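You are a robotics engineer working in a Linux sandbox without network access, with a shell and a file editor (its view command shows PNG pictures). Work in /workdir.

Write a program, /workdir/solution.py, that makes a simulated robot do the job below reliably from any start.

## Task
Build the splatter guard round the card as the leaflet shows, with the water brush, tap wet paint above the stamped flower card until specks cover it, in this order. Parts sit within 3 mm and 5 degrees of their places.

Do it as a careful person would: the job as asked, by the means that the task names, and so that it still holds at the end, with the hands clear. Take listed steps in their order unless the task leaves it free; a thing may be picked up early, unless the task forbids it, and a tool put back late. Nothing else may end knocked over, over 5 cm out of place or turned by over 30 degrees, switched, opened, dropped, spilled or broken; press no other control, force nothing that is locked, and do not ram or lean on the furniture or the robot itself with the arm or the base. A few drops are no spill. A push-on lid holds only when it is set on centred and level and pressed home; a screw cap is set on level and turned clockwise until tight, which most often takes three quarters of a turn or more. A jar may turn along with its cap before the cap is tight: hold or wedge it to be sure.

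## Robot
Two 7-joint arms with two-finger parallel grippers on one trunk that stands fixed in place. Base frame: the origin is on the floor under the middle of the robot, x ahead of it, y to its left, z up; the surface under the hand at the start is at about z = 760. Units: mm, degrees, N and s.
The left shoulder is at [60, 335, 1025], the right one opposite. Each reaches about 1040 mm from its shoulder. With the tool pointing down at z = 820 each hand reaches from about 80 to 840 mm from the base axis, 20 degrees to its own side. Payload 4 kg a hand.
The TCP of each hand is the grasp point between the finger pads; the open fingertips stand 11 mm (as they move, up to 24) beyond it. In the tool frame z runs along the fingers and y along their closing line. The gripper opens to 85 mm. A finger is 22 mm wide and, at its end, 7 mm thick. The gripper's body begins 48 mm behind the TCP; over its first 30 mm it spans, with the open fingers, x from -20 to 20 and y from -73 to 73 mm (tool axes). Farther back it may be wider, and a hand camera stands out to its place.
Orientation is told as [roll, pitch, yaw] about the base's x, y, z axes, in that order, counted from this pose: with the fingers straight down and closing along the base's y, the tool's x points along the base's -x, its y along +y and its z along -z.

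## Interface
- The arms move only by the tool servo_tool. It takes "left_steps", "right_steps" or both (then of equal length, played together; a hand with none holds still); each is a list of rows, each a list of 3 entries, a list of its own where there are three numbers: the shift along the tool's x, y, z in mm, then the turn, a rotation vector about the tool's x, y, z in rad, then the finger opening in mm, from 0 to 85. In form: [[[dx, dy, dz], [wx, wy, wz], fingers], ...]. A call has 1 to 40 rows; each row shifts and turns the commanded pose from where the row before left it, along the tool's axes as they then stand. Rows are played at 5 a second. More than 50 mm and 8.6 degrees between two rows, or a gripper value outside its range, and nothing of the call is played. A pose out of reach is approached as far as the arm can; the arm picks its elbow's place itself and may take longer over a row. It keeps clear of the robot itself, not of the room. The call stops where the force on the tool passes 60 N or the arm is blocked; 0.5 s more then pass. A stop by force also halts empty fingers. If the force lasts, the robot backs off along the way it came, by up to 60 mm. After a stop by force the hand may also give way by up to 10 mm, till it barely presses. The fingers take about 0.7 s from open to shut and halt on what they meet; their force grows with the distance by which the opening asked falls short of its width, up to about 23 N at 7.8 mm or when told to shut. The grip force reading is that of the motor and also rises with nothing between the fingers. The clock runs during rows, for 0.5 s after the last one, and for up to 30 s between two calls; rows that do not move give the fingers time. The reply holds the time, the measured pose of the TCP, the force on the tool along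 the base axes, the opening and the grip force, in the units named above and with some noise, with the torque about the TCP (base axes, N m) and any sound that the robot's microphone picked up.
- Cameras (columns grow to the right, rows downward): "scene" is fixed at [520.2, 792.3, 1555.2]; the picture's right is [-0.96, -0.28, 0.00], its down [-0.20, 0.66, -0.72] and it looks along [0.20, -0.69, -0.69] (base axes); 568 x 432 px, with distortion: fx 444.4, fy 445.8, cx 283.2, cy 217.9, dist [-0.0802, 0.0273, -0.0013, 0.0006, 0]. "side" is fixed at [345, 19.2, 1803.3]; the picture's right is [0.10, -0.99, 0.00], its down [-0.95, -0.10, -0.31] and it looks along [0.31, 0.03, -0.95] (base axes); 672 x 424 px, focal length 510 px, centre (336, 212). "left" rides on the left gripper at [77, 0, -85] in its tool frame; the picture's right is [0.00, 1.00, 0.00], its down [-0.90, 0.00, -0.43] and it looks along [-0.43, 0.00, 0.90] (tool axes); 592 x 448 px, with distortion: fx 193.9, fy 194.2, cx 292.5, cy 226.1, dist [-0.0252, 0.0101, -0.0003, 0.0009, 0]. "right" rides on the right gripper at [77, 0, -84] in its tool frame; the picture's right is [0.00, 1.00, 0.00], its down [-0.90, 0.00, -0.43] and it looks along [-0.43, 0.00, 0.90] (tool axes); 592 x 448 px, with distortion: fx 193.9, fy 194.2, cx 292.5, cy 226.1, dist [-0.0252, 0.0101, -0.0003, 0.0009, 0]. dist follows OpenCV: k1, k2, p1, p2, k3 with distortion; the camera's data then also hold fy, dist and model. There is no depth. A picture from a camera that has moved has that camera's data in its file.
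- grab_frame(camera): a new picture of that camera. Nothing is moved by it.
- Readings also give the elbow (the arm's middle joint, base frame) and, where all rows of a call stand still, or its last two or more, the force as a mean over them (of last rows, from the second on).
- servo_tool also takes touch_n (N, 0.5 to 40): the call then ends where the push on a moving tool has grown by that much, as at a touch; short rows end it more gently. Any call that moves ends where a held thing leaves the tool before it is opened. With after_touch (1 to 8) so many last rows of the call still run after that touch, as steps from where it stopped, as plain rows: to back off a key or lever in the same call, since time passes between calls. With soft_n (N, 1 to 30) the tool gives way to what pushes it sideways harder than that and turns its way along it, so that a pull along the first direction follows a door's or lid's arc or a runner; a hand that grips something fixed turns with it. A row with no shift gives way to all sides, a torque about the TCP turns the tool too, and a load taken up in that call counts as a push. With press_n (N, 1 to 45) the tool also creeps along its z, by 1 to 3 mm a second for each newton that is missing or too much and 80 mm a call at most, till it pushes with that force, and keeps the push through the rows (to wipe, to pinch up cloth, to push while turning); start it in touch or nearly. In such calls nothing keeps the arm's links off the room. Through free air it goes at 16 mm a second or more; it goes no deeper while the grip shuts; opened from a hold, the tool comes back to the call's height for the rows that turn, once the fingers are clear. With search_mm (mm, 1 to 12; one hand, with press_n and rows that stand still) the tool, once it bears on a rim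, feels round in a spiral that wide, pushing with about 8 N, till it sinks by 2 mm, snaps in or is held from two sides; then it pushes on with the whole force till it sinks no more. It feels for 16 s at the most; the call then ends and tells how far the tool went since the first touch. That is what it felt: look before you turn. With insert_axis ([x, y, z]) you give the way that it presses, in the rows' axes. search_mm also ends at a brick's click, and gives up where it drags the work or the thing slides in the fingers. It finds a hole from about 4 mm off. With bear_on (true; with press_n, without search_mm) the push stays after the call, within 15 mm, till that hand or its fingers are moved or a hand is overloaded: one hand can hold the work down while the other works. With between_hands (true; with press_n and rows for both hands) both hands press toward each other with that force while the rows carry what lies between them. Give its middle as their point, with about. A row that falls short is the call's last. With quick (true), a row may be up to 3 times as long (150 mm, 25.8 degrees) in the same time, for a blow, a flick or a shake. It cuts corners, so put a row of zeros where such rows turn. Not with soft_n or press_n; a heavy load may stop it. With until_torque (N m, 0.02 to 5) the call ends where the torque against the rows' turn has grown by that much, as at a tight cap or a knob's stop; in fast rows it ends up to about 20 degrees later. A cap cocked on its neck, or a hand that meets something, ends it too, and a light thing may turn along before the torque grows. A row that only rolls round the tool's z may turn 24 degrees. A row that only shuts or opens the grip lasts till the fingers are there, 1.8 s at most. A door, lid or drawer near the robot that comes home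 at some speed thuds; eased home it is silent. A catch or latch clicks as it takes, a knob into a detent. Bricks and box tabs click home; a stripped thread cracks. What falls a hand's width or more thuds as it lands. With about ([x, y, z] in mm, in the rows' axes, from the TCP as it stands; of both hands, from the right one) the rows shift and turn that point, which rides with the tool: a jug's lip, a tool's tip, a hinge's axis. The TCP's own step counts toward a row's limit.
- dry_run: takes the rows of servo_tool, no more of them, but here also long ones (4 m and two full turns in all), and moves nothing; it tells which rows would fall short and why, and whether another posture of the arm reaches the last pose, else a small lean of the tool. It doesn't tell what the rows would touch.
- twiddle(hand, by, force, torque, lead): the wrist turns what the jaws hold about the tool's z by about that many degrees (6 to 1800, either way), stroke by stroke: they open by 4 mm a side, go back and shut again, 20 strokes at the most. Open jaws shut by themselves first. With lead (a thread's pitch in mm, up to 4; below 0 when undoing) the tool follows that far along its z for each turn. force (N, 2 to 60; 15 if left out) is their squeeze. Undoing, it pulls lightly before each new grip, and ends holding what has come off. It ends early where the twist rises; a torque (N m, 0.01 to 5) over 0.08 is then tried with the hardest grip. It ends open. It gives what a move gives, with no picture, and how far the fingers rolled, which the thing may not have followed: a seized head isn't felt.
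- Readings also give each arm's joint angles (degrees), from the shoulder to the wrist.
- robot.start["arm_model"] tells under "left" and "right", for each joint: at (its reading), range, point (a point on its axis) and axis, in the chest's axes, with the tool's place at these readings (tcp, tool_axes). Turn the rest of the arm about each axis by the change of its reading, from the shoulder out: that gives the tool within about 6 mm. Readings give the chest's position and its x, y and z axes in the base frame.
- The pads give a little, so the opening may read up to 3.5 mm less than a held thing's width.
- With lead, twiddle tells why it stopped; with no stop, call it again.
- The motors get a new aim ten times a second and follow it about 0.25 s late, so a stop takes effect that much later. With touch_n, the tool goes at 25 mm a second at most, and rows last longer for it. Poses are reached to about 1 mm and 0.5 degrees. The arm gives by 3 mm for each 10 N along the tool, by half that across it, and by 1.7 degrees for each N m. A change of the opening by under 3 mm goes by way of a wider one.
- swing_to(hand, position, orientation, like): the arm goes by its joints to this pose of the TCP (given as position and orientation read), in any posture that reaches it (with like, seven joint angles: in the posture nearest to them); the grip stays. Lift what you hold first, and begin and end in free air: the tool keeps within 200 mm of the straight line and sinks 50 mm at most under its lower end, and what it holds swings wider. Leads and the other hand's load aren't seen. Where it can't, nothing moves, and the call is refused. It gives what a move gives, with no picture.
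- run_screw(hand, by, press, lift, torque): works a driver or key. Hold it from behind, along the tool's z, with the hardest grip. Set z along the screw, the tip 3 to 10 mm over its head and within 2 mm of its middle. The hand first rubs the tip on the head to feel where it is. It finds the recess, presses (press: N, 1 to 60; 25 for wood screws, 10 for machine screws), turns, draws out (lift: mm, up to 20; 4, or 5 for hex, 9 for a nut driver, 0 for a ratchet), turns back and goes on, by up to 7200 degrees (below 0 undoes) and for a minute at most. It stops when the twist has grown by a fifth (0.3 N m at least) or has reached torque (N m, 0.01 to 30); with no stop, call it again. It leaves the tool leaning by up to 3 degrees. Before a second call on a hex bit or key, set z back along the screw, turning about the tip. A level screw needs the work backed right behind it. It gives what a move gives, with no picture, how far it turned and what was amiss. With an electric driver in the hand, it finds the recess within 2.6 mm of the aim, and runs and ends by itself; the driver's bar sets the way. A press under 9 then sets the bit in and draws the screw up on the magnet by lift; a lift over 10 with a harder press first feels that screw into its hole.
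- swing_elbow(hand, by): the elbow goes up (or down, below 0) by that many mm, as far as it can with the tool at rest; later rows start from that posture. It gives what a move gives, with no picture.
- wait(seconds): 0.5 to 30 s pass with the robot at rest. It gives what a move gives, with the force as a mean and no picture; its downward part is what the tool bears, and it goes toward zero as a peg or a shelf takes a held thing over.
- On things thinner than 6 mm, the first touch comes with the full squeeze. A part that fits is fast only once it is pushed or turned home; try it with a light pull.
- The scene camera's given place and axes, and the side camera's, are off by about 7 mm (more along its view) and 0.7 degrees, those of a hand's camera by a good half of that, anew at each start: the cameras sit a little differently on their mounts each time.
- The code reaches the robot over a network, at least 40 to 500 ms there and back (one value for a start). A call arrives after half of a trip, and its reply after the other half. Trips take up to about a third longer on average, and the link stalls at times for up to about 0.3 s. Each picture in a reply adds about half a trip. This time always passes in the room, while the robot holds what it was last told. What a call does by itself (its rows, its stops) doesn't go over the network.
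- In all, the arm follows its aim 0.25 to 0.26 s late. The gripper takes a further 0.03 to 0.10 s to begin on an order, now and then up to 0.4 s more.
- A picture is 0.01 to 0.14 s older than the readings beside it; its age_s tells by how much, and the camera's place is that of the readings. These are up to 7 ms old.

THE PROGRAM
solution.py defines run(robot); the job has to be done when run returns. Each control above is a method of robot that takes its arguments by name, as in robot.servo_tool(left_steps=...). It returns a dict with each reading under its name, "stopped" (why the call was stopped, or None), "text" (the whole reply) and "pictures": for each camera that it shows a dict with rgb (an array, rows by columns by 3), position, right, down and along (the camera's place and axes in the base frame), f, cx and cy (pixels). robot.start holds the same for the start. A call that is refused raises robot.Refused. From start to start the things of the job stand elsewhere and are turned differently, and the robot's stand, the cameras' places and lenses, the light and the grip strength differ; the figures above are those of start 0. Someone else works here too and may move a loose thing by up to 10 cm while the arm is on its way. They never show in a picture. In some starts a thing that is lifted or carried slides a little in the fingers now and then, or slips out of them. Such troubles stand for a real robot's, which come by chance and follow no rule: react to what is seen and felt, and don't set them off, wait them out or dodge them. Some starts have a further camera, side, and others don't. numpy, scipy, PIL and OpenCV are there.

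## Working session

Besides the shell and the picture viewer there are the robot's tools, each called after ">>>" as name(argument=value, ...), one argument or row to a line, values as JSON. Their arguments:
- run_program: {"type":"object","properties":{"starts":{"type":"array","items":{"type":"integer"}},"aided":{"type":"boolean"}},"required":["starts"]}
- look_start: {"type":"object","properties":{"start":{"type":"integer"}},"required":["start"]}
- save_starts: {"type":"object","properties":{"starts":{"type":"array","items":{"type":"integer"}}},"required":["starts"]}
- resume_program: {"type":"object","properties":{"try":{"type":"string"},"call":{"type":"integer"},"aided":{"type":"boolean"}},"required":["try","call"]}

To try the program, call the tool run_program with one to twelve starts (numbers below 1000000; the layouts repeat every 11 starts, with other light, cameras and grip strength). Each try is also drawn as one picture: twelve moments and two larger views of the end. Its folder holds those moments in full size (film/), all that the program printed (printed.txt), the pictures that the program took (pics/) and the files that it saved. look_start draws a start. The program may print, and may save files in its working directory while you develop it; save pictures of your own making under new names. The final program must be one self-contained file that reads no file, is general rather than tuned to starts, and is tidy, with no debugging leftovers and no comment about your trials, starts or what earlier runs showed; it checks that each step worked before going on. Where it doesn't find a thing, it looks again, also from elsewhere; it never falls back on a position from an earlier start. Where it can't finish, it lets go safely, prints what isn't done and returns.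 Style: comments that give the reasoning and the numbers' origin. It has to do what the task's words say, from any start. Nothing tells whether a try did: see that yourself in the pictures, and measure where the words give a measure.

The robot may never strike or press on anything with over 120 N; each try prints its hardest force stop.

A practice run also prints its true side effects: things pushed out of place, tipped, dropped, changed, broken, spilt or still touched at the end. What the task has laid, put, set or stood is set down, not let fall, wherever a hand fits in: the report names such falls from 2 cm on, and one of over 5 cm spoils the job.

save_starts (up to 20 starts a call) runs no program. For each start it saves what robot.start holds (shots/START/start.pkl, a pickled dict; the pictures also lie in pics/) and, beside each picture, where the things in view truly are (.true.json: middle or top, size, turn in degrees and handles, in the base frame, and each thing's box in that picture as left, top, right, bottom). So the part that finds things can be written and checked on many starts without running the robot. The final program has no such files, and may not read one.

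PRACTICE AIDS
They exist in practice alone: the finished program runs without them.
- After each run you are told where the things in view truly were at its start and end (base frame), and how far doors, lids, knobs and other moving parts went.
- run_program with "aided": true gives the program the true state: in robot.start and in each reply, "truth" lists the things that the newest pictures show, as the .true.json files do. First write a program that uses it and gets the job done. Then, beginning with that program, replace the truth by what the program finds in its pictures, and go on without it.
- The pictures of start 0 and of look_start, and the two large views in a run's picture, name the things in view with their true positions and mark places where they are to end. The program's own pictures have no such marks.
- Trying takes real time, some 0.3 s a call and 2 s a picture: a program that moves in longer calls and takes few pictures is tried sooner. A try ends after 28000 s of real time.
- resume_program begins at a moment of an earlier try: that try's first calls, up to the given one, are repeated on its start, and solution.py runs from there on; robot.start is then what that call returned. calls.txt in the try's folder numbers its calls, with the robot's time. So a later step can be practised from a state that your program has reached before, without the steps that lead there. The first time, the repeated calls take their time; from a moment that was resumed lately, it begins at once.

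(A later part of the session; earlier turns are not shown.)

```bash
cd /workdir; cat src/35_search.py src/40_parts.py src/45_rests.py src/50_arms.py src/55_grasps.py
```

```text
# ---------------------------------------------------------------- searching for things

def layer(points):
    return 3 * np.rint(points[:, 2] / 3)


class Relief:
    """Where several pictures agree on an edge or a colour, in level layers over a part of the table.

    Each picture is laid onto each layer. Only what truly lies at that height
    comes to the same place from all sides, so shadows and print don't count.
    """

    HEADINGS = 8

    def __init__(self, pictures, low, high, step=2.0):
        self.pictures, self.step = pictures, step
        self.xs, self.ys = np.arange(low[0], high[0], step), np.arange(low[1], high[1], step)
        self.layers = {}

    def coarser(self):
        return Relief(self.pictures, (self.xs[0], self.ys[0]), (self.xs[-1], self.ys[-1]), 1.7 * self.step)

    def agreed(self, z, name, measure):
        if (z, name) not in self.layers:
            self.layers[z, name] = self.mean_view(z, name, measure)
        return self.layers[z, name]

    def mean_view(self, z, name, measure):
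        grid = plane_grid(self.xs, self.ys, z)
        total, count = 0, 0
        for picture in self.pictures:
            at = picture.project(grid)
            # A flat line of sight smears the layer and is often blocked.
            steep = (picture.place[2] - z) / np.linalg.norm(grid - picture.place, axis=2)
            weight = (picture.shows(at) * ramp(steep, 0.25, 0.6)).astype(np.float32)
            if name == "log":
                weight *= 1 - sample(picture.claimed, at, cv2.INTER_NEAREST)
            total, count = total + weight * measure(sample(picture.map(name), at)), count + weight
        return total / np.maximum(count, min(len(self.pictures), 3) / 1.5)

    def edges(self, z):
        def by_heading(plan):
            dx, dy = (cv2.Sobel(plan, -1, *order, scale=1 / 8) for order in ((0, 1), (1, 0)))
            xx, xy, yy = (dx * dx).mean(2), (dx * dy).mean(2), (dy * dy).mean(2)
            across = [np.sqrt(np.abs(s * s * xx - 2 * s * c * xy + c * c * yy))
                      for c, s, _ in np.float32([bearing(180 * k / self.HEADINGS) for k in range(self.HEADINGS)])]
            return np.array([ramp(a - 1.5 * across[k - self.HEADINGS // 2], 0.005, 0.04) for k, a in enumerate(across)])

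        return self.agreed(z, "log", by_heading)

    def colour(self, z, name):
        return self.agreed(z, name, lambda plan: plan)

    def mean_at(self, layers, points):
        """For each place on the table, the mean of the layers at the points' offsets from it."""
        total = np.zeros((len(self.xs), len(self.ys)), np.float32)
        for plan, (i, j) in zip(layers, np.rint(points[:, :2] / self.step).astype(int)):
            there = plan[max(i, 0):i if i < 0 else None, max(j, 0):j if j < 0 else None]
            total[max(-i, 0):, max(-j, 0):][:there.shape[0], :there.shape[1]] += there
        return total / len(points)

    def likeness(self, shape, T):
        """How well the shape, at the height and turn of T, fits each place."""
        e = shape.edges
        along, first, second = (e[:, k:k + 3] @ T[:3, :3].T for k in (3, 6, 9))
        on_top = np.choose(e[:, 12].astype(int), [np.maximum(first[:, 2], second[:, 2]) > 0.6,
                                                  first[:, 2] * second[:, 2] < 0, first[:, 2] > 0.6])
        chosen = np.flatnonzero(on_top & (np.abs(along[:, 2]) < 0.75))
        chosen = chosen[np.linspace(0, len(chosen) - 1, min(len(chosen), 48)).astype(int)]
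        points = apply(T, e[chosen, :3])
        ways = np.rint(heading(along[chosen].T) * self.HEADINGS / 180).astype(int) % self.HEADINGS
        score = self.mean_at([self.edges(z)[k] ** 2 for z, k in zip(layer(points), ways)], points)
        for name, spots in shape.spots + [(shape.colour, 0.7 * e[chosen[::3], :3])] * (shape.colour != "any"):
            points = apply(T, spots)
            score *= self.mean_at([self.colour(z, name) for z in layer(points)], points) ** 2
        return score

    def candidates(self, shape, rest, yaws, count):
        """The likeliest (score, pose) of a shape that rests as `rest` does, turned by one of the yaws."""
        best, which = 0, 0
        for yaw in yaws:
            score = self.likeness(shape, turn(Z, yaw) @ rest)
            best, which = np.maximum(best, score), np.where(score > best, yaw, which)
        peaks = np.argwhere((best == ndimage.maximum_filter(best, round(14 / self.step) | 1)) & (best > 0.02))
        peaks = peaks[np.argsort(-best[tuple(peaks.T)])[:count]]
        return [(float(best[i, j]), level(self.xs[i], self.ys[j], 0, which[i, j]) @ rest) for i, j in peaks]

# ---------------------------------------------------------------- the things, as measured

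BOARD_TOP = TABLE + 9
SPAN = 80.0              # from the rail's middle to each post


def tenon_and_pin(s):
    return s.block((-4.9, -4.9, -40), (4.9, 4.9, -30)).barrel(Z, 30, 39, 4).barrel(Z, 39, 43, 4, 3).rim(43 * Z, Z, 3)


def post_shape():
    """28 square and 60 tall, a 3.6 groove down each side, a square tenon below, a pin on top."""
    s, half, lip = Shape("post", "wood", 4), 14, 1.8
    for u, v in ((X, Y), (Y, -X), (-X, -Y), (-Y, X)):
        s.solid(lip * (u + v) - 30 * Z, half * (u + v) + 29.4 * Z)
        s.line(half * (u + v) - 30 * Z, half * (u + v) + 28 * Z, u, v)
        for a, b in ((u, v), (v, u)):
            s.line(half * a + lip * b - 30 * Z, half * a + lip * b + 28 * Z, a, -b, DARK)
            for z, up, out, gap in ((-30, -Z, half, lip), (29.6, Z, 13.7, 2.2)):      # the top edges are chamfered
                s.line(out * a + gap * b + z * Z, out * (a + b) + z * Z, up, a)
                s.line(6 * a + gap * b + z * Z, half * a + gap * b + z * Z, up, -b, DARK)
    return tenon_and_pin(s.solid((-5, -5, -30), (5, 5, 30)))


def board_shape():
    """The parts board: two post holders, slotted blocks for three panels, two cradles for the rod."""
    s = Shape("board", "wood", 7).block((-115, -115, -9), (115, 115, 0))
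    for side in (1, -1):
        s.block((70 * side - 16, -34, 0), (70 * side + 16, -2, 12)).rim([70 * side, -18, 12], Z, 5.4, "hole")
        s.solid((60 * side - 4, -111, 0), (60 * side + 4, -90, 18), (1, 1, 5))
        for y in (100, 62, 24):
            s.solid((45 * side - 10, y - 9, 0), (45 * side + 10, y + 9, 14))
    return s


def long_panel_shape():
    """208 by 73; at +x a tongue that passes over the rail, near -x the notch for the rod."""
    outline = [(-104, -36.5), (96, -36.5), (96, -21.5), (104, -21.5), (104, 36.5),
               (-64.2, 36.5), (-64.2, 18), (-75.2, 18), (-75.2, 36.5), (-104, 36.5)]
    s = Shape("long panel", "any", 5).prism(outline, -1.5, 1.5, (X, Z, Y))
    return s.solid((-104, -1.5, -36.5), (96, 1.5, 18)).solid((-64, -1.5, -21.5), (104, 1.5, 36.5)).solid((-104, -1.5, 17), (-75, 1.5, 36.5))


def palette_shape():
    """170 by 80, in four columns of wells. The tops of its walls are brighter than anything beside them."""
    s = Shape("palette", "any", 5).solid((-85, -40, -15), (85, 40, 0))
    for side in (1, -1):
        s.line((-81, 40 * side, 0), (81, 40 * side, 0), Z, side * Y, DARK)
        for x in (85, 43.5, 2, -39.5):
            s.line((x * side, -36, 0), (x * side, 36, 0), Z, side * X, DARK)
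    return s.spot("crimson", (-33, 20, -11), (-35, 30, -10), (-10, 28, -10))


# The rail's frame is the guard's: on its top face, x away from the card, y along it.
RAIL = Shape("rail", "teal", 5).block((-14, -97, -14), (14, 97, 0)).square_hole(0, SPAN, 0, 5.1).square_hole(0, -SPAN, 0, 5.1)
POST = post_shape()
POST_ENDS = tenon_and_pin(Shape("post's ends", "wood", 2).solid((-14, -14, -29.9), (14, 14, 29.9)))
SHORT = Shape("short panel", "any", 4).block((-74.5, -1.5, -29.5), (74.5, 1.5, 29.5))
LONG = long_panel_shape()
for panel, half in ((SHORT, 65), (LONG, 90)):
    panel.spot("tinted", *itertools.product(np.linspace(-half, half, 4), [0], (-22, 0, 22)))
BRACE = Shape("brace", "wood", 5).block((-97, -12, -5), (97, 12, 5))
for end, face in itertools.product((SPAN, -SPAN), (Z, -Z)):
    BRACE.rim(end * X + 5 * face, face, 4.25, "hole")
ROD = Shape("rod", "any", 5).barrel(X, -92, 92, 5).barrel(X, 92, 104, 9).barrel(X, -104, -92, 9)
for end in (X, -X):
    ROD.rim(103.5 * end, end, 8.5).rim(92 * end, -end, 8.5)
ROD.spot("teal", 98 * X, -98 * X)
BRUSH = Shape("brush", "any", 4).barrel(X, -52, 62, 6.5).barrel(X, 62, 80, 6.5, 5).barrel(X, 80, 95, 5, 2)
BRUSH.rim(52 * X, X, 6.5, "collar", 32).rim(-52 * X, -X, 6, n=24)
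BRUSH.spot("dark", 58 * X, 70 * X, 80 * X, 88 * X).spot("fair", -45 * X, -15 * X, 15 * X, 40 * X)
BOARD = board_shape()
CARD = Shape("card", "any", 6).block((-108, -44.5, -0.4), (108, 44.5, 0))
PALETTE = palette_shape()
JAR = Shape("jar", "any", 5).rim([0, 0, 82], Z, 29.6, n=36).solid((-35, -20, 0), (35, 20, 82)).solid((-20, -35, 0), (20, 35, 82)).solid((-29, -29, 0), (29, 29, 82))
# The leaflet stands just behind the rail and leans back by 17 degrees.
LEAFLET = Shape("leaflet", "any", 5).solid((0, -135, 0), (1, 295, 292))
BEHIND_RAIL = shift(23, 0, -14) @ turn(Y, 17)

# Where the leaflet has the parts, in the rail's frame.
PLACES = {
    "left post": shift(0, SPAN, 30),
    "right post": shift(0, -SPAN, 30),
    "back": level(0, 0, 29.5, 90),
    "left side": shift(-110.3, SPAN, 22.5),
    "right side": shift(-110.3, -SPAN, 22.5),
    "top": level(0, 0, 65, 90),
    "bar": level(-180, 0, 45.5, 90),
}



# How each thing can rest: its pose over the floor, and the yaws to try, close enough
# that its far ends are off by 3 mm at most.
def rest(height, turned, period, step):
    return shift(z=height) @ turned, np.arange(0, period, step)


FLAT = np.eye(4)
RESTS = {
    RAIL: [rest(14, turn(Z, -90), 180, 3)],
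    CARD: [rest(0.4, turn(Z, -90), 180, 3)],
    PALETTE: [rest(15, FLAT, 360, 3)],
    BOARD: [rest(9, FLAT, 360, 2)],
    JAR: [rest(0, FLAT, 1, 1)],
    BRUSH: [rest(6.5, FLAT, 360, 4)],
    ROD: [rest(9, FLAT, 180, 3)],
    BRACE: [rest(5, FLAT, 180, 3), rest(12, turn(X, 90), 180, 3)],
    SHORT: [rest(1.5, turn(X, 90), 180, 3)],
    LONG: [rest(1.5, turn(X, side), 360, 3) for side in (90, -90)],
    # A post stands on its tenon, lies on a face, or leans on something with either end up.
    POST: [rest(40, FLAT, 90, 10), rest(14, turn(Y, 90), 360, 10)]
          + [rest(height, turn(Y, tilt), 360, 10) for height, tilt in ((26, 68), (32, 55), (26, 112), (32, 125))],
}
# The board's slots and cradles, where a part is looked for first.
RACK = {LONG: [shift(4, 100, 36.5), shift(4, 62, 36.5)], SHORT: [shift(0, 24, 29.5)], ROD: [shift(0, -100.5, 17)]}


def tumbles(shape):
    """Further ways in which a fallen thing may lie: level on a block or on panels, or leaning on something."""
    lying = RESTS[shape][shape is POST][0]
    rolls = {LONG: range(-72, 91, 18), SHORT: range(-72, 91, 18), BRACE: (-45, 0, 45, 90), POST: (-30, 0, 30)}.get(shape, [0])
    pitches = {POST: (0, 15, 35), BRUSH: range(-45, 46, 9)}.get(shape, (0, 7, 14, 21, 29, 38))
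    turned = [turn(Y, pitch) @ turn(X, roll) @ lying for pitch, roll in itertools.product(pitches, rolls)]
    return [shift(z=up) @ lying for up in (12, 20, 50, 75)] + [shift(z=-lowest(T, shape.boxes)) @ T for T in turned]

# ---------------------------------------------------------------- moving the arms

HOLD = None                 # in a list of waypoints: a row that stands still
REST = [HOLD, HOLD]         # lets the arm come to rest, so that its reading fits the next picture
OTHER = {"left": "right", "right": "left"}
UPPER_ARM, FOREARM = 421.0, 314.0       # from the arm model
USUAL_POSTURE = [-25, 11, 0, 103, 0, 56, 0]     # elbow up, wrist bent down, the rolling joints mid-range


def middle_twist(hand, T):
    """The twist that has the last joint mid-range: the forearm's heading, elbow a little outward."""
    return heading(T[:3, 3] - WRIST * T[:3, 2] - SHOULDER[hand]) + (-20 if hand == "left" else 20)


def unwound(hand, T, last_joint=0.0):
    """The pose's twist, give or take whole turns, that goes best with this angle of the last joint."""
    near = middle_twist(hand, T) + (-last_joint if hand == "left" else last_joint)
    return near + wrap(lean_and_twist(T)[1] - near)


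def strain(hand, T):
    """How awkward a tool pose is for the arm: about 0 if easy, over 1 near a joint's end."""
    wrist = T[:3, 3] - WRIST * T[:3, 2] - SHOULDER[hand]
    d = np.linalg.norm(wrist)
    if not 270 < d < 728 or wrist[0] < 60:
        return 100.0
    along = (UPPER_ARM ** 2 - FOREARM ** 2 + d ** 2) / (2 * d)
    w = wrist / d
    up = unit(Z - w * w[2])
    swing = np.radians([-50, -25, 0, 25, 50])[:, None]
    elbow = along * w + np.sqrt(UPPER_ARM ** 2 - along ** 2) * (np.cos(swing) * up + np.sin(swing) * np.cross(w, up))
    bend = np.degrees(np.arccos(np.clip(unit(wrist - elbow) @ T[:3, 2], -1, 1))).min()     # joint 6 ends at 117
    twist = abs(wrap(lean_and_twist(T)[1] - middle_twist(hand, T)))                           # joint 7 at 175
    ends = np.array([(d - 620) / 95, (400 - d) / 105, (bend - 70) / 40, (twist - 50) / 105])
    return float(np.maximum(ends, 0).max() ** 3)


class Arms:
    """Turns lists of waypoints into servo rows. A waypoint is a pose, a finger opening or HOLD."""

    def __init__(self, robot):
        self.robot, self.last = robot, robot.start
        self.eyes = {hand: Eye() for hand in OTHER}
        self.order = {hand: min(85.0, self.opening(hand)) for hand in OTHER}
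        self.aim, self.twist = {}, {}
        for hand in OTHER:
            self.resync(hand)

    def measured(self, hand):
        axes = Rotation.from_euler("xyz", self.last[hand + "_orientation"], degrees=True).as_matrix()
        return pose(self.last[hand + "_position"], axes @ np.diag([-1.0, 1.0, -1.0]))

    def opening(self, hand):
        return max(float(self.last[hand + "_gripper_width"]), 0.0)

    def force(self, hand):
        return np.array(self.last[hand + "_force"], float)

    def path(self, hand, way, step=45.0, swing=8.0):
        """Pose, twist and opening along the waypoints, at most `step` mm and `swing` degrees apart."""
        path = [(self.aim[hand], self.twist[hand], self.order[hand])]
        for goal in way:
            T, twist, opening = path[-1]
            if np.ndim(goal) == 0:
                path.append((T, twist, opening if goal is HOLD else float(goal)))
                continue
            (lean, now), (new_lean, new) = lean_and_twist(T), lean_and_twist(goal)
            now = twist + wrap(now - twist)
            by = wrap(new - now) if abs(wrap(new - now)) < 12 else unwound(hand, goal) - now
            n = int(np.ceil(max(apart(T, goal)[0] / step, np.hypot(np.linalg.norm(new_lean - lean), by) / swing, 1)))
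            while True:
                shares = np.arange(1, n + 1) / n
                poses = [leaning(T[:3, 3] + f * (goal - T)[:3, 3], lean + f * (new_lean - lean), now + f * by) for f in shares]
                if max(apart(a, b)[1] for a, b in zip([T] + poses, poses)) <= swing + 0.3:
                    break
                n += 1
            path += [(U, now + f * by, opening) for U, f in zip(poses, shares)]
        return path

    @staticmethod
    def rows(path):
        steps = [as_nudge(inv(a[0]) @ b[0]) for a, b in zip(path, path[1:])]
        return [[s[:3].tolist(), np.radians(s[3:]).tolist(), end[2]] for s, end in zip(steps, path[1:])]

    def go_both(self, ways, step=45.0, swing=8.0, **options):
        """Play the hands' waypoints together; returns why they were stopped, or None."""
        plans = {}
        for hand, way in ways.items():
            path = self.path(hand, way, step, swing)
            plans[hand] = self.rows(path)
            self.aim[hand], self.twist[hand], self.order[hand] = path[-1]
        count = max(map(len, plans.values()))
        for hand, rows in plans.items():
            rows += [[[0, 0, 0], [0, 0, 0], self.order[hand]]] * (count - len(rows))
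        for first in range(0, count, 40):
            self.last = self.robot.servo_tool(**{h + "_steps": rows[first:first + 40] for h, rows in plans.items()}, **options)
            if self.last["stopped"]:
                break
        if self.last["stopped"] or "out of reach" in self.last["text"]:
            for hand in plans:
                self.resync(hand)
        elif not options:
            # Each move ends some 0.7 mm off at random, and the sum of the rows drifts: follow the mean.
            for hand in plans:
                if len(ways[hand]) > 1 and ways[hand][-1] is HOLD and np.linalg.norm(self.force(hand)) < 2.5:
                    self.aim[hand] = self.aim[hand] @ nudge(0.35 * as_nudge(inv(self.aim[hand]) @ self.measured(hand)))
        return self.last["stopped"]

    def go(self, hand, *way, **options):
        return self.go_both({hand: way}, **options)

    def resync(self, hand):
        """Count the next steps from where the tool is, not from where it was sent."""
        self.aim[hand] = self.measured(hand)
        self.twist[hand] = unwound(hand, self.aim[hand], self.last[hand + "_joint angles"][6])

    def step(self, hand, by, *after, **options):
        return self.go(hand, shift(*by) @ self.aim[hand], *after, **options)

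    def touch(self, hand, by, newtons, speed=6.0):
        """Move until something pushes back; a stop comes 0.25 s late, so the speed sets the overshoot."""
        start = self.aim[hand]
        stopped = self.step(hand, by, step=speed / 5, touch_n=newtons)
        if stopped:     # the robot leaves its aim on the line, as far along as the tool got
            self.aim[hand] = shift(*(unit(by) * (unit(by) @ (self.measured(hand) - start)[:3, 3]))) @ start
        return stopped is not None

    def raise_elbow(self, hand, by=150):
        with contextlib.suppress(self.robot.Refused):
            self.last = self.robot.swing_elbow(hand=hand, by=by)
            self.resync(hand)

    def untangle(self, hand):
        """Swing an arm that is far from its usual posture back into it; returns whether it could."""
        if np.abs(np.subtract(self.last[hand + "_joint angles"], USUAL_POSTURE))[:6].max() > 45:
            try:
                self.last = self.robot.swing_to(hand=hand, position=list(self.last[hand + "_position"]),
                                                orientation=list(self.last[hand + "_orientation"]), like=USUAL_POSTURE)
            except self.robot.Refused:
                return False
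            self.resync(hand)
        return True

    def look(self, hand):
        data = self.robot.grab_frame(camera=hand)["pictures"][hand]
        hands = [(self.measured(hand), finger_boxes(self.opening(hand))),
                 (self.measured(OTHER[hand]), hand_boxes(self.opening(OTHER[hand]), 4))]
        return Picture(data, self.eyes[hand], self.opening(hand), hands, self.measured(hand) @ CAMERA)


def viewing(target, distance, tilt=0.0, toward=0.0, twist=0.0):
    """The tool pose with this lean and twist whose camera looks at the target from that far."""
    T = tool((0, 0, 0), tilt, toward, twist)
    return shift(*(target - apply(T @ CAMERA, [0, 0, distance]))) @ T


def gap(T, boxes, points):
    """The least distance from the points to boxes that stand at pose T; below 0 where one is inside."""
    local = apply(inv(T), points)
    local = local[((local > boxes[:, 0].min(0) - 40) & (local < boxes[:, 1].max(0) + 40)).all(1)].astype(np.float32)
    least = 40.0
    for low, high in boxes.astype(np.float32):
        out = np.maximum(low - local, local - high)
        out = out[(out[:, 0] < least) & (out[:, 1] < least) & (out[:, 2] < least)]
        if len(out):
            least = min(least, (np.linalg.norm(np.maximum(out, 0), axis=1) + np.minimum(out.max(1), 0)).min())
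    return float(least)


def lowest(T, boxes):
    return float((T[2, 3] + np.minimum(boxes[:, 0] * T[2, :3], boxes[:, 1] * T[2, :3]).sum(1)).min())


# ---------------------------------------------------------------- ways to hold each part

# T is the tool's pose in the thing's frame. It is `plain` turned by a twin: a
# turn that leaves the thing looking the same. `plain` is how the hand sits
# once the thing's frame has been renamed by that turn. With a `final` grasp
# the part can be set in. With `feel` the fingers go on until they meet the table.
Grasp = collections.namedtuple("Grasp", "T width opening cost plain final feel", defaults=[False])


def grasps(twins, holds, upset=0.0):
    """All variants of the holds (place, along, closing, width, cost, final, feel)."""
    plains = [(jaws(place, along, side * closing), *rest) for place, along, closing, *rest in holds for side in (1, -1)]
    return [Grasp(twin @ T, width, min(width + 16, 85), cost + upset * (twin[2, 2] < 0), T, *flags)
            for T, width, cost, *flags in plains for twin in twins]


def slant(degrees, toward=X):
    return np.sin(np.radians(degrees)) * toward - np.cos(np.radians(degrees)) * Z


def tips_at(place, along, width):
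    return np.array(place, float) - fingertip(width) * along


def post_holds():
    for tilt, height in itertools.product((0, 20, 32, 45, 60, 75, 90, 110, 135), (12, -3, -18)):
        along, cost = slant(tilt), abs(tilt - 32) / 90 + (12 - height) / 80
        if tilt <= 60:
            yield tips_at(height * Z + 19 * along, along, 28), along, Y, 28, cost, True
        if tilt >= 45:      # for a post that lies: the pads end 4 above the face that it lies on
            depth = (10 - 11 * abs(along[2])) / along[0]
            yield tips_at(height * Z + depth * along, along, 28), along, Y, 28, cost + 0.3, tilt <= 60
    for tilt in (0, 25, 45, 60):
        # By the pin, with a corner of the pads: that leaves the body free for the other hand.
        corner = np.array([-11 * np.cos(np.radians(2 * tilt)), 0, 32])
        yield tips_at(corner + 11 * slant(tilt + 90), slant(tilt), 8), slant(tilt), Y, 8, 0.8 + tilt / 200, False


def panel_holds(width, places, short):
    half = width / 2
    for x, tilt, depth in itertools.product(places, (-45, -30, -15, 0, 15, 25, 35, 45), (26, 18)):
        # By the faces, with the lowest corner of the pads that far under the top edge.
        tips = (x, 0, half - depth + 11 * abs(np.sin(np.radians(tilt))))
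        cost = abs(tilt) / 150 + abs(x) / 300 + (26 - depth) / 30
        yield tips_at(tips, slant(tilt), 3), slant(tilt), Y, 3, cost, not short
        if not short and depth == 26:       # a long panel that has fallen may be upside down
            yield tips_at(np.multiply(tips, (1, 1, -1)), slant(180 - tilt), 3), slant(180 - tilt), Y, 3, cost, False
    for x, face in itertools.product((-1.1 * width - 4, *places, 1.1 * width + 4), (Y, -Y)):
        # By the long edges: well within the pads, or from the table with the very tips. A panel that
        # lies on something is taken askew, so that the finger at its low edge stands flat on the table.
        yield tips_at(x * X + 12 * face, face, width), face, Z, width, abs(x) / 200, short and x == 0
        for askew, low in [(0, Z), *itertools.product((6, 12, 20, 28), (Z, -Z))]:
            c, s, _ = bearing(askew)
            along, closing, span = c * face + s * low, c * low - s * face, c * width + 3 * s
            tips = x * X + half * low - 1.5 * face - span / 2 * closing
            yield tips_at(tips, along, span), along, closing, round(span), 1 + abs(x) / 150, False, True


def brace_holds():
    for x, tilt in itertools.product((-70, -38, 0, 38, 70), (-45, -30, -15, 0, 15, 30, 45)):
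        corner, cost = 11 * abs(np.sin(np.radians(tilt))), abs(tilt) / 60 + abs(x) / 200
        yield tips_at((x, 0, corner - 3.5), slant(tilt), 24), slant(tilt), Y, 24, cost, False
        along = turn(X, -90)[:3, :3] @ slant(tilt)
        yield tips_at((x, corner - 10, 0), along, 10), along, Z, 10, cost, False
    # Only a slanted hand reaches the pins. It holds the brace level across two opposite edges.
    across = unit([0, -24, 10])
    for x, tilt in ((0, 0), (0, 30), (0, -30), (-25, 35), (25, -35)):
        along = turn(X, -22.6)[:3, :3] @ slant(tilt)
        yield tips_at(x * X + 15 * along, along, 26), along, across, 26, abs(tilt) / 150 + abs(x) / 100, True


def round_holds(places, width, depth):
    for x, tilt in itertools.product(places, (-40, -20, 0, 20, 40)):
        tips = (x, 0, 11 * abs(np.sin(np.radians(tilt))) - depth)
        yield tips_at(tips, slant(tilt), width), slant(tilt), Y, width, abs(tilt) / 80 + abs(x) / 200, x == 0


FLIPS = [np.eye(4), turn(X, 180), turn(Y, 180), turn(Z, 180)]
ROLLS = [turn(X, a) for a in range(0, 360, 20)]
GRASPS = {
    POST: grasps([turn(Z, a) for a in range(0, 360, 90)], post_holds()),
    SHORT: grasps(FLIPS, panel_holds(59, (-50, 0, 50), True), upset=0.6),
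    LONG: grasps(FLIPS[:1], panel_holds(73, (-40, 10, 40, 70), False)),
    BRACE: grasps(FLIPS, brace_holds(), upset=2.5),
    ROD: grasps(ROLLS, round_holds((-35, 0, 35, 70), 10, 10)),
    # For tapping, the brush lies along the fingers like a pen.
    BRUSH: grasps(ROLLS, [*round_holds((-25, 52), 13, 4.5), (tips_at((0, 0, 0), X, 13), X, Y, 13, 0, True)]),
}
```

```bash
cd /workdir; cat src/60_bench.py
```

```text
# ---------------------------------------------------------------- handling things

SLIDE = 22      # how far a thing may slide in the fingers and still be held: the width of a pad


class Thing:
    """A shape at pose T: in the base frame, or in the tool frame of the hand that holds it."""

    def __init__(self, shape, T):
        self.shape, self.T = shape, T
        self.hand = self.grasp = None
        self.lost = False       # then T is only where it was last
        self.failures = 0


@functools.lru_cache(maxsize=None)
def hand_skin(opening):
    return skin(hand_boxes(opening, 2), 11.0)


def cheapest(costs, n):
    return sorted((c for c in costs if c[0] < 50), key=first)[:n]


def meeting(spot, clearance, left, right):
    """Cost and pose of a thing at which the two hands can both have their grasp on it."""
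    if any(gap(a.T @ shift(z=-back), hand_boxes(a.width + 16, 3), apply(b.T, hand_skin(b.width))) < clearance
           for back in (0, 35) for a, b in ((left, right), (right, left))):
        return np.inf, None
    # The hands point at each other across the robot's middle, and both a little ahead or down.
    own = jaws((0, 0, 0), left.T[:3, 2] + right.T[:3, 2] + 0.01 * left.T[:3, 0], right.T[:3, 2] - left.T[:3, 2])
    best = np.inf, None
    for pitch, roll, ahead in itertools.product((0, 30, 60), (-25, 0, 25), (0, 70)):
        H = shift(*spot) @ shift(ahead) @ turn(X, roll) @ jaws((0, 0, 0), slant(pitch), Y) @ inv(own)
        cost = strain("left", H @ left.T) + strain("right", H @ right.T) + ahead / 700
        cost += sum(10 * max((H @ g.T)[2, 2] + 0.2, 0) for g in (left, right))     # no hand from below
        best = min(best, (cost, H), key=first)
    return best


class Bench(Arms):
    """The arms among the things on the table."""

    def __init__(self, robot):
        super().__init__(robot)
        self.things = []
        self.home = self.board = None       # home: the rail's pose at the start
        self.light = 11.4       # 1.6 short of the brush's width gives about 5 N

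    def add(self, shape, T):
        self.things.append(Thing(shape, T))
        return self.things[-1]

    def where(self, thing):
        return self.measured(thing.hand) @ thing.T if thing.hand else thing.T

    def load(self, hand):
        return next((thing for thing in self.things if thing.hand == hand), None)

    def floor(self, place):
        if self.board and np.abs(apply(inv(self.board.T), place)[:2]).max() < 115:
            return BOARD_TOP
        x, y, _ = apply(inv(self.home), place)
        return MAT if x > -304 and y > -234 else TABLE

    def screens(self, *but):
        """What may hide a thing from a camera."""
        return [(self.where(t), t.shape.cores) for t in self.things
                if t not in but and not t.lost and t.shape not in (LEAFLET, CARD)]

    # ------------------------------------------------------------ keeping clear

    def obstacles(self, hand, *but, other_hand=True):
        clouds = [apply(self.where(t), t.shape.skin) for t in self.things
                  if t not in but and not t.lost and t.shape is not CARD and (t.hand is None or t.hand != hand and other_hand)]
        if other_hand:
            clouds.append(apply(self.aim[OTHER[hand]], hand_skin(round(self.opening(OTHER[hand])))))
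        return np.vstack(clouds)

    def room(self, T, opening, points, load=None, slide=SLIDE):
        bodies = [(T, hand_boxes(round(opening)))]
        if load:        # as it hangs, and as it would after a slide down the pads
            bodies += [(T @ shift(-k * T[2, 0], 0, -k * T[2, 2]) @ load.T, load.shape.boxes) for k in (0, slide)]
        return min(min(gap(U, boxes, points), lowest(U, boxes) - self.floor(U[:3, 3])) for U, boxes in bodies)

    def route(self, hand, goal):
        """The lowest way to the goal that stays 15 clear of everything, or as clear as its ends are."""
        start, points, load = self.aim[hand], self.obstacles(hand), self.load(hand)
        opening = self.opening(hand) if load else self.order[hand]
        ends = [(T[:3, 3], self.room(T, opening, points, load)) for T in (start, goal)]
        best = -np.inf, None
        for up, back in ((None, 0), (0, 0), (30, 0), (60, 0), (30, 80), (100, 0), (100, 80), (60, 160), (150, 0), (150, 160)):
            way = [goal]
            if up is not None:
                top, near = max(start[2, 3], goal[2, 3]) + up, max(start[0, 3], goal[0, 3]) - back
                way = [shift(min(near - T[0, 3], 0), 0, top - T[2, 3]) @ T for T in (start, goal)] + way
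            spare = np.inf
            for T, _, _ in self.path(hand, way, 25, 8)[1:]:
                need = min([15] + [room - 1 + 0.1 * np.linalg.norm(T[:3, 3] - at) for at, room in ends])
                spare = min(spare, self.room(T, opening, points, load) - need, 3 - min(strain(hand, T), 10))
                if spare <= best[0]:
                    break
            best = max(best, (spare, way), key=first)
            if spare >= 0:
                break
        log("  tight route", hand, best[0]) if best[0] < 0 else None
        if best[0] < -12:
            raise Trouble(f"the {hand} hand has no clear way")
        return best[1]

    def move(self, hand, *way, **options):
        """A move that nothing should stop."""
        stopped = self.go(hand, *way, **options)
        self.check_holds()
        if stopped:
            raise Trouble(f"the {hand} hand was stopped: {stopped}")

    def check_holds(self):
        for hand in OTHER:
            thing = self.load(hand)
            if thing and (self.opening(hand) < 1 or self.last[hand + "_finger_force"] < 1.2):
                thing.T, thing.hand, thing.lost = self.where(thing), None, True
                self.go(hand, self.order[hand] + 6)
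                raise Trouble(f"the {thing.shape.name} left the {hand} hand")

    def travel(self, hand, goal, opening=None):
        """The arm picks its own elbow, which can wander down to the table or run a joint to its end."""
        for remedy in (None, self.raise_elbow, self.park):
            if remedy:
                remedy(hand)
            self.move(hand, *self.route(hand, goal), *([] if opening is None else [opening]), *REST)
            if max(apart(goal, self.measured(hand))) < 6:
                if self.last[hand + "_elbow"][2] < TABLE + 280:
                    self.raise_elbow(hand)
                return
        raise Trouble(f"the {hand} arm does not reach")

    def standpoint(self, hand, poses, opening, clearance):
        """The first of the poses that is clear and easy for the arm, else the easiest clear one, else None."""
        points, load = self.obstacles(hand), self.load(hand)
        for T in sorted(poses, key=lambda T: max(strain(hand, T), 0.6)):
            if strain(hand, T) < 1.3 and self.room(T, opening, points, load) > clearance:
                return T
        return None

    def park(self, hand):
        """To free air on the hand's own side, where the arm can swing back to its usual posture."""
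        side, twist = np.sign(SHOULDER[hand][1]), np.clip(self.twist[hand], -60, 60)
        spot = tool((450, 480 * side, 1000), 10, 0, twist)
        self.move(hand, *self.route(hand, spot), HOLD)
        if not self.untangle(hand):
            # A wrist that is the wrong way round rights itself if it is straightened and the elbow raised.
            self.move(hand, *self.route(hand, tool((550, 480 * side, 1000), 45, 15 * side, twist)), HOLD)
            self.raise_elbow(hand, 400)
            self.move(hand, *self.route(hand, spot), HOLD)

    def make_way(self, hand):
        if self.aim[hand][1, 3] * np.sign(SHOULDER[hand][1]) < 400:
            self.park(hand)

    def settle(self, hand, goal, tolerance=0.7):
        """Each move ends a little off, so repeat it until the fingers stand evenly round the goal."""
        for _ in range(4):
            off = np.abs(apply(inv(goal), self.measured(hand)[:3, 3]))
            if off[1] < tolerance and off.max() < 2 * tolerance:
                break
            self.move(hand, goal, *REST)

    # ------------------------------------------------------------ choosing grasps

    def fitness(self, hand, T, grasp, points, lift):
        """The cost of standing at T with this grasp, coming in along the fingers and going up; inf if it can't."""
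        if T[2, 2] > 0.05:
            return np.inf
        height = min(lowest(T, hand_boxes(w)) for w in (grasp.width, grasp.opening)) - self.floor(apply(T, 15 * Z))
        cost = max(strain(hand, T), strain(hand, shift(z=lift) @ T)) if height > 0.5 else np.inf
        if cost > 1.3:
            return np.inf
        boxes = hand_boxes(grasp.opening, 3)
        room = min(gap(T @ shift(z=-back), boxes, points) for back in (0, 25, 55))
        return cost + max(8 - room, 0) / 5 + max(5 - height, 0) / 5 if room > 1 else np.inf

    def pick_cost(self, hand, thing, grasp, points):
        """Where other things stand close, the fingers go in less wide open."""
        best = np.inf, grasp
        for play, extra in ((7, 0.8), (11, 0.3), (16, 0)):
            grasp = grasp._replace(opening=min(grasp.width + play, 85))
            cost = self.fitness(hand, thing.T @ grasp.T, grasp, points, 60) + grasp.cost + extra
            if cost >= best[0]:
                break
            best = cost, grasp
        return best

    def meeting(self, thing, taker, grasp, held, clearance=6, height=880):
        """Things change hands low and near where they were picked up, but never over the guard."""
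        spot = 500, np.clip(self.where(thing)[1, 3] - 20, -150, self.home[1, 3] - 170), height
        return meeting(spot, clearance, **{taker: grasp, OTHER[taker]: held})

    def offer(self, thing, taker, grasp):
        """Hold the thing out to the other hand."""
        held, points = thing.grasp._replace(T=inv(thing.T)), self.obstacles(taker, other_hand=False)
        for height in range(860, 1000, 20):
            H = self.meeting(thing, taker, grasp, held, 2, height)[1]
            if H is None:
                raise Trouble(f"the {thing.shape.name} sits badly in the hand")
            if min(self.room(H @ held.T, held.opening, points, thing), self.room(H @ grasp.T, grasp.opening, points)) > 20:
                break
        self.make_way(taker)
        self.travel(thing.hand, H @ held.T)

    def plan(self, thing, ends, last):
        """The cheapest chain of (hand, grasp) that leaves the thing in the hand `last`.

        `ends` gives the cost of each grasp for what is to be done next.
        """
        every, other = GRASPS[thing.shape], OTHER[last]
        starts = {hand: [] for hand in OTHER}
        if thing.hand:
            starts[thing.hand] = [(0.0, thing.grasp._replace(T=inv(thing.T), plain=inv(thing.T)))]
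        else:
            points = self.obstacles(last, thing, other_hand=False)
            points = points[points[:, 2] > min(self.floor(thing.T[:3, 3]), lowest(thing.T, thing.shape.boxes) + 1) + 0.5]
            starts = {hand: cheapest([self.pick_cost(hand, thing, g, points) for g in every], 150) for hand in OTHER}
        plains = {id(g.plain): g for g in every + [g for _, g in starts[last] if thing.hand]}
        final = {key: ends(g) for key, g in plains.items()}
        finals = cheapest([(final[id(g.plain)] + g.cost, g) for g in every if not g.feel], 48)
        best = min([(cost + final[id(g.plain)], [g]) for cost, g in starts[last]] + [(12.0, [])], key=first)

        def hand_over(best, chains):
            for cost, chain in sorted([(a + b + 1.5, [*chain, end]) for a, chain in chains for b, end in finals], key=first):
                if cost < best[0]:
                    best = min(best, (cost + self.meeting(thing, last, chain[-1], chain[-2])[0], chain), key=first)
            return best

        best = hand_over(best, [(cost, [g]) for cost, g in starts[other]])
        for cost, g in starts[last][:4] if best[0] > 6 else []:
            best = hand_over(best, cheapest([(cost + 1.5 + m.cost + self.meeting(thing, other, m, g)[0], [g, m]) for m in every if not m.feel], 8))
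        if not best[1]:
            if not thing.hand:
                self.drag_clear(thing)
            raise Trouble(f"no hand can get at the {thing.shape.name}")
        log("plan", thing.shape.name, best[0], [(brief(g.T), g.opening) for g in best[1]])
        chain = [g._replace(plain=g.T) for g in best[1][:-1]] + best[1][-1:]      # only the last grasp renames
        return list(zip((last, other, last)[-len(chain):], chain))[bool(thing.hand):]

    # ------------------------------------------------------------ measuring things again

    def confirm(self, thing, pictures):
        """Measure a thing that lies still, or learn that someone has moved it."""
        # Moved along its length, it would still fit by its long edges.
        length = thing.shape.boxes[:, 1, 0].max()
        moved = [thing.T @ shift(x) for x in 8 * np.arange(-length // 8, length // 8 + 1)]
        T, score = refit(thing.shape, thing.T, moved, pictures, (2, 2, 0.2, 0.1, 0.1, 2), self.screens(thing))
        if score < 0.45:
            thing.lost = True
            raise Trouble(f"the {thing.shape.name} is not where it was")
        thing.T = T

    def inspect(self, thing, pictures):
        """Measure a held thing: it can slide over the pads and pivot between them."""
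        hand = self.measured(thing.hand)
        # Held by two edges, it can also rock; the pads' faces keep anything else square.
        rocks = thing.grasp.width > 50 or thing.grasp.width == 26
        freedom = (1, 0.1, 1, 1 if rocks else 0.1, 1, 0.1)
        # Rival poses, in steps of 7 mm and 7 degrees: first the likely ones, then all.
        likely = [(x, 0, z, 0, a, 0) for x, z, a in itertools.product((-1, 0, 1), repeat=3)]
        likely += [(*(-k * unit(hand[2, :3] * (1, 0, 1))), 0, 0, 0) for k in (2, 3, 4)]
        likely += [(0, 0, 0, k, 0, 0) for k in (-3, -2, -1, 1, 2, 3) if rocks]
        for steps in (likely, itertools.product(range(-2, 3), [0], range(-2, 4), [0], range(-4, 5), [0])):
            slid = [hand @ shift(z=12) @ nudge(7 * np.array(step)) @ shift(z=-12) @ thing.T for step in steps]
            T, score = refit(thing.shape, self.where(thing), slid, pictures, freedom, self.screens(thing), hand[:3, :3])
            if score > (0.35 if thing.shape is BRUSH else 0.58):    # the brush's clear barrel shows few edges
                break
        if score < 0.3:
            raise Trouble(f"the {thing.shape.name} can't be made out in the {thing.hand} hand")
        # The fingers hide most of a post, so it is known better from where it stood.
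        if thing.shape is not POST or max(apart(T, self.where(thing))) > 1.2:
            thing.T = inv(hand) @ T

    # ------------------------------------------------------------ taking hold and letting go

    def pinch(self, hand):
        """Hold the brush with about 5.5 N: much more pumps water from its barrel, less lets it creep out.

        The left hand sets this by feel. The right one holds the stiff head, which is 1 mm thinner.
        """
        for _ in range(4):
            self.go(hand, 15, self.light - (hand == "right"), *REST)
            excess = self.last[hand + "_finger_force"] - 5.5
            log("  pinch", hand, self.light, excess + 5.5, self.opening(hand))
            if abs(excess) < 1 or excess < -4.3 or hand == "right":
                break
            self.light = float(np.clip(self.light + excess / 5, 10.3, 11.8))
        return excess > -4.3

    def grip(self, hand, thing, grasp):
        """Close the fingers, which stand round the thing, and open those of the hand that had it."""
        giver, T = thing.hand, self.where(thing) @ grasp.T
        self.settle(hand, T)
        if grasp.feel:      # nearly shut first, as the fingertips swing down while they close
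            self.move(hand, grasp.width + 6)
            self.touch(hand, 9 * T[:3, 2], 2)
        stood = self.measured(hand)
        if thing.shape is BRUSH:
            self.move(hand, 19)     # by steps, as the pads' impact also pumps
            held = self.pinch(hand)
        else:
            self.go(hand, 0, 0)
            held = max(grasp.width - 4.5, 1) < self.opening(hand) < grasp.width + (6 if giver else 3.5)
        if not held:
            thing.lost = giver is None
            raise Trouble(f"the fingers missed the {thing.shape.name}")
        # The pads centre and square the thing; along them it stays as it stood.
        thing.T = nudge(as_nudge(inv(stood) @ T) * [1, 0, 1, 0, 1, 0]) @ inv(grasp.plain)
        thing.hand, thing.grasp = hand, grasp
        if giver:
            self.go(giver, min(self.opening(giver) + 16, 85), HOLD)     # a thing that settles may be told as lost
            self.check_holds()

    def take(self, hand, thing, grasp):
        """Come in along the fingers and grip a thing that lies still or is held out by the other hand."""
        giver = thing.hand
        self.travel(hand, self.where(thing) @ grasp.T @ shift(z=-55), grasp.opening)
        expected = self.where(thing)
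        if giver:
            self.inspect(thing, [self.look(hand), self.look(giver)])
        else:
            self.confirm(thing, [self.look(hand)])
        if max(apart(expected, self.where(thing))) > 8:
            raise Trouble(f"the {thing.shape.name} has shifted, so the grasp is to be chosen anew")
        T = self.where(thing) @ grasp.T
        self.move(hand, T @ shift(z=-40), step=12)
        if self.go(hand, T, *REST, step=5, touch_n=8) and apart(T, self.measured(hand))[0] > 3:
            thing.lost = giver is None
            raise Trouble(f"the fingers met something on their way to the {thing.shape.name}")
        self.grip(hand, thing, grasp)
        if giver:
            self.move(giver, self.aim[giver] @ shift(z=-70), step=15)

    def lift(self, hand):
        """Straight up, until the load is out of any slot or groove even if it slides."""
        thing, points = self.load(hand), self.obstacles(hand, other_hand=False)
        free = (up for up in range(20, 80, 10) if gap(shift(z=up) @ self.where(thing), thing.shape.boxes, points) > 4)
        self.move(hand, shift(z=next(free, 80) + SLIDE) @ self.aim[hand], step=8)

    def fetch(self, thing, ends, last="left", lift=True):
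        """Get the thing into the hand `last`, by way of the other one if need be."""
        for hand in OTHER:
            if self.last[hand + "_joint angles"][5] < -25:      # a wrist bent upward may come down the wrong way round
                self.park(hand)
        for hand, grasp in self.plan(thing, ends, last):
            if thing.hand:
                self.offer(thing, hand, grasp)
                self.take(hand, thing, grasp)
            else:
                self.make_way(OTHER[hand])
                self.take(hand, thing, grasp)
                if lift or hand != last:
                    self.lift(hand)

    def release(self, hand):
        thing = self.load(hand)
        thing.T, thing.hand = self.where(thing), None
        self.move(hand, min(thing.grasp.width + 16, 85), HOLD, self.aim[hand] @ shift(z=-50), *REST, step=12)

    def set_down(self, hand, T):
        """Lower the load from above the pose T until the table takes it, and let go."""
        thing = self.load(hand)
        self.travel(hand, shift(z=SLIDE + 15) @ T @ inv(thing.T))
        with contextlib.suppress(Trouble):
            self.inspect(thing, [self.look(hand)])
        self.move(hand, shift(z=10) @ T @ inv(thing.T), HOLD, step=8)
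        self.touch(hand, (0, 0, -12), 2.5)
        self.check_holds()
        self.release(hand)

    # ------------------------------------------------------------ after a mishap

    def back_off(self):
        """Get both hands into free air: an empty one back along its fingers, then a full one straight up."""
        for hand in sorted(OTHER, key=lambda hand: bool(self.load(hand))):
            self.resync(hand)
            with contextlib.suppress(Trouble):
                if self.room(self.aim[hand], self.opening(hand), self.obstacles(hand), self.load(hand)) > 25:
                    continue
                if self.load(hand):
                    self.lift(hand)
                else:
                    opening = min(max(self.order[hand], self.opening(hand) + 6), 85)
                    self.move(hand, opening, HOLD, self.aim[hand] @ shift(z=-55), step=12)

    def drag(self, thing, motions, opening=0):
        """Press the fingertips on a thing and draw it along, by the first of the motions that a hand has room for."""
        own, points = apply(thing.T, thing.shape.skin), self.obstacles("left", thing, other_hand=False)
        tops = [p for p in own[::5] if own[np.linalg.norm((own - p)[:, :2], axis=1) < 14, 2].max() < p[2] + 5]
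        length = thing.shape.skin[:, 0].max()
        spots = [min(tops, key=lambda p: np.linalg.norm(p - apply(thing.T, k * length * X) - 10 * Z)) for k in (0, -0.4, 0.4, -0.8, 0.8)]
        thing.lost = True
        for motion, spot, twist, hand in itertools.product(motions, spots, range(-90, 90, 15), OTHER):
            T = tool(spot + fingertip(opening) * Z, twist=wrap(heading(thing.T[:3, 0]) + twist, 180))
            way = [shift(z=50) @ T, T, shift(*(motion @ T - T)[:3, 3] / 2) @ T, motion @ T]
            if all(strain(hand, U) < 1.2 and gap(U, hand_boxes(opening, 3), points) > 3 for U in way):
                log("drag", thing.shape.name, hand, brief(T), brief(motion @ T))
                self.make_way(OTHER[hand])
                self.travel(hand, way[0], opening)
                self.move(hand, shift(z=12) @ T, HOLD, step=10)
                if self.touch(hand, (0, 0, -18), 2):
                    self.go(hand, motion @ self.aim[hand], step=5, swing=3, press_n=3)      # under what slides the mat
                    self.resync(hand)
                self.move(hand, shift(z=60) @ self.aim[hand], step=10)
                return

    def drag_clear(self, thing):
        """Draw a thing that is hemmed in 70 mm along, where it runs into least and ends up most in the open."""
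        points, boxes = self.obstacles("left", thing, other_hand=False), thing.shape.boxes
        points = points[(points[:, 2] > lowest(thing.T, boxes) + 2) & inside(thing.T, boxes, points, 110)]

        def cost(way):
            met = np.any([inside(shift(*(far * way)) @ thing.T, boxes, points) for far in np.arange(6, 70, 2.5)], 0)
            return 5 * met.sum() + inside(shift(*(70 * way)) @ thing.T, boxes, points, 35).sum()

        ways = [bearing(heading(thing.T[:3, 0]) + a) for a in range(0, 360, 30)]
        self.drag(thing, [shift(*(70 * way)) for way in sorted(ways, key=cost) if thing.T[0, 3] + 70 * way[0] > 400][:5])

    def put_aside(self, hand):
        """Set the load down as it hangs, on a free spot near the robot, to be found and taken anew."""
        thing, points = self.load(hand), self.obstacles(hand, other_hand=False)
        self.make_way(OTHER[hand])
        poses = []
        for x, y, tilt, twist in itertools.product((430, 380, 500), range(-300, 301, 100), (0, 30, 60), (0, 90, -90)):
            T = tool((x, y, 0), tilt, twist, twist)
            T[2, 3] = self.floor(T[:3, 3]) - min(lowest(T @ thing.T, thing.shape.boxes), lowest(T, hand_boxes(0)) - 4)
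            room = min(gap(T, hand_boxes(85), points), gap(T @ thing.T, thing.shape.boxes, points))
            poses.append((40 - room + 20 * strain(hand, T) + 0.5 * (T @ thing.T)[2, 3], T @ thing.T))
        self.set_down(hand, min(poses, key=first)[1])
        thing.lost = True

    def stand_clear(self):
        """End with both hands empty and away from the work."""
        if not self.things:     # they haven't come near the table yet
            return
        self.back_off()
        for hand in OTHER:
            with contextlib.suppress(Trouble, self.robot.Refused):
                if self.load(hand):
                    self.put_aside(hand)
                if self.room(self.aim[hand], self.opening(hand), self.obstacles(hand)) < 35:
                    self.park(hand)
```

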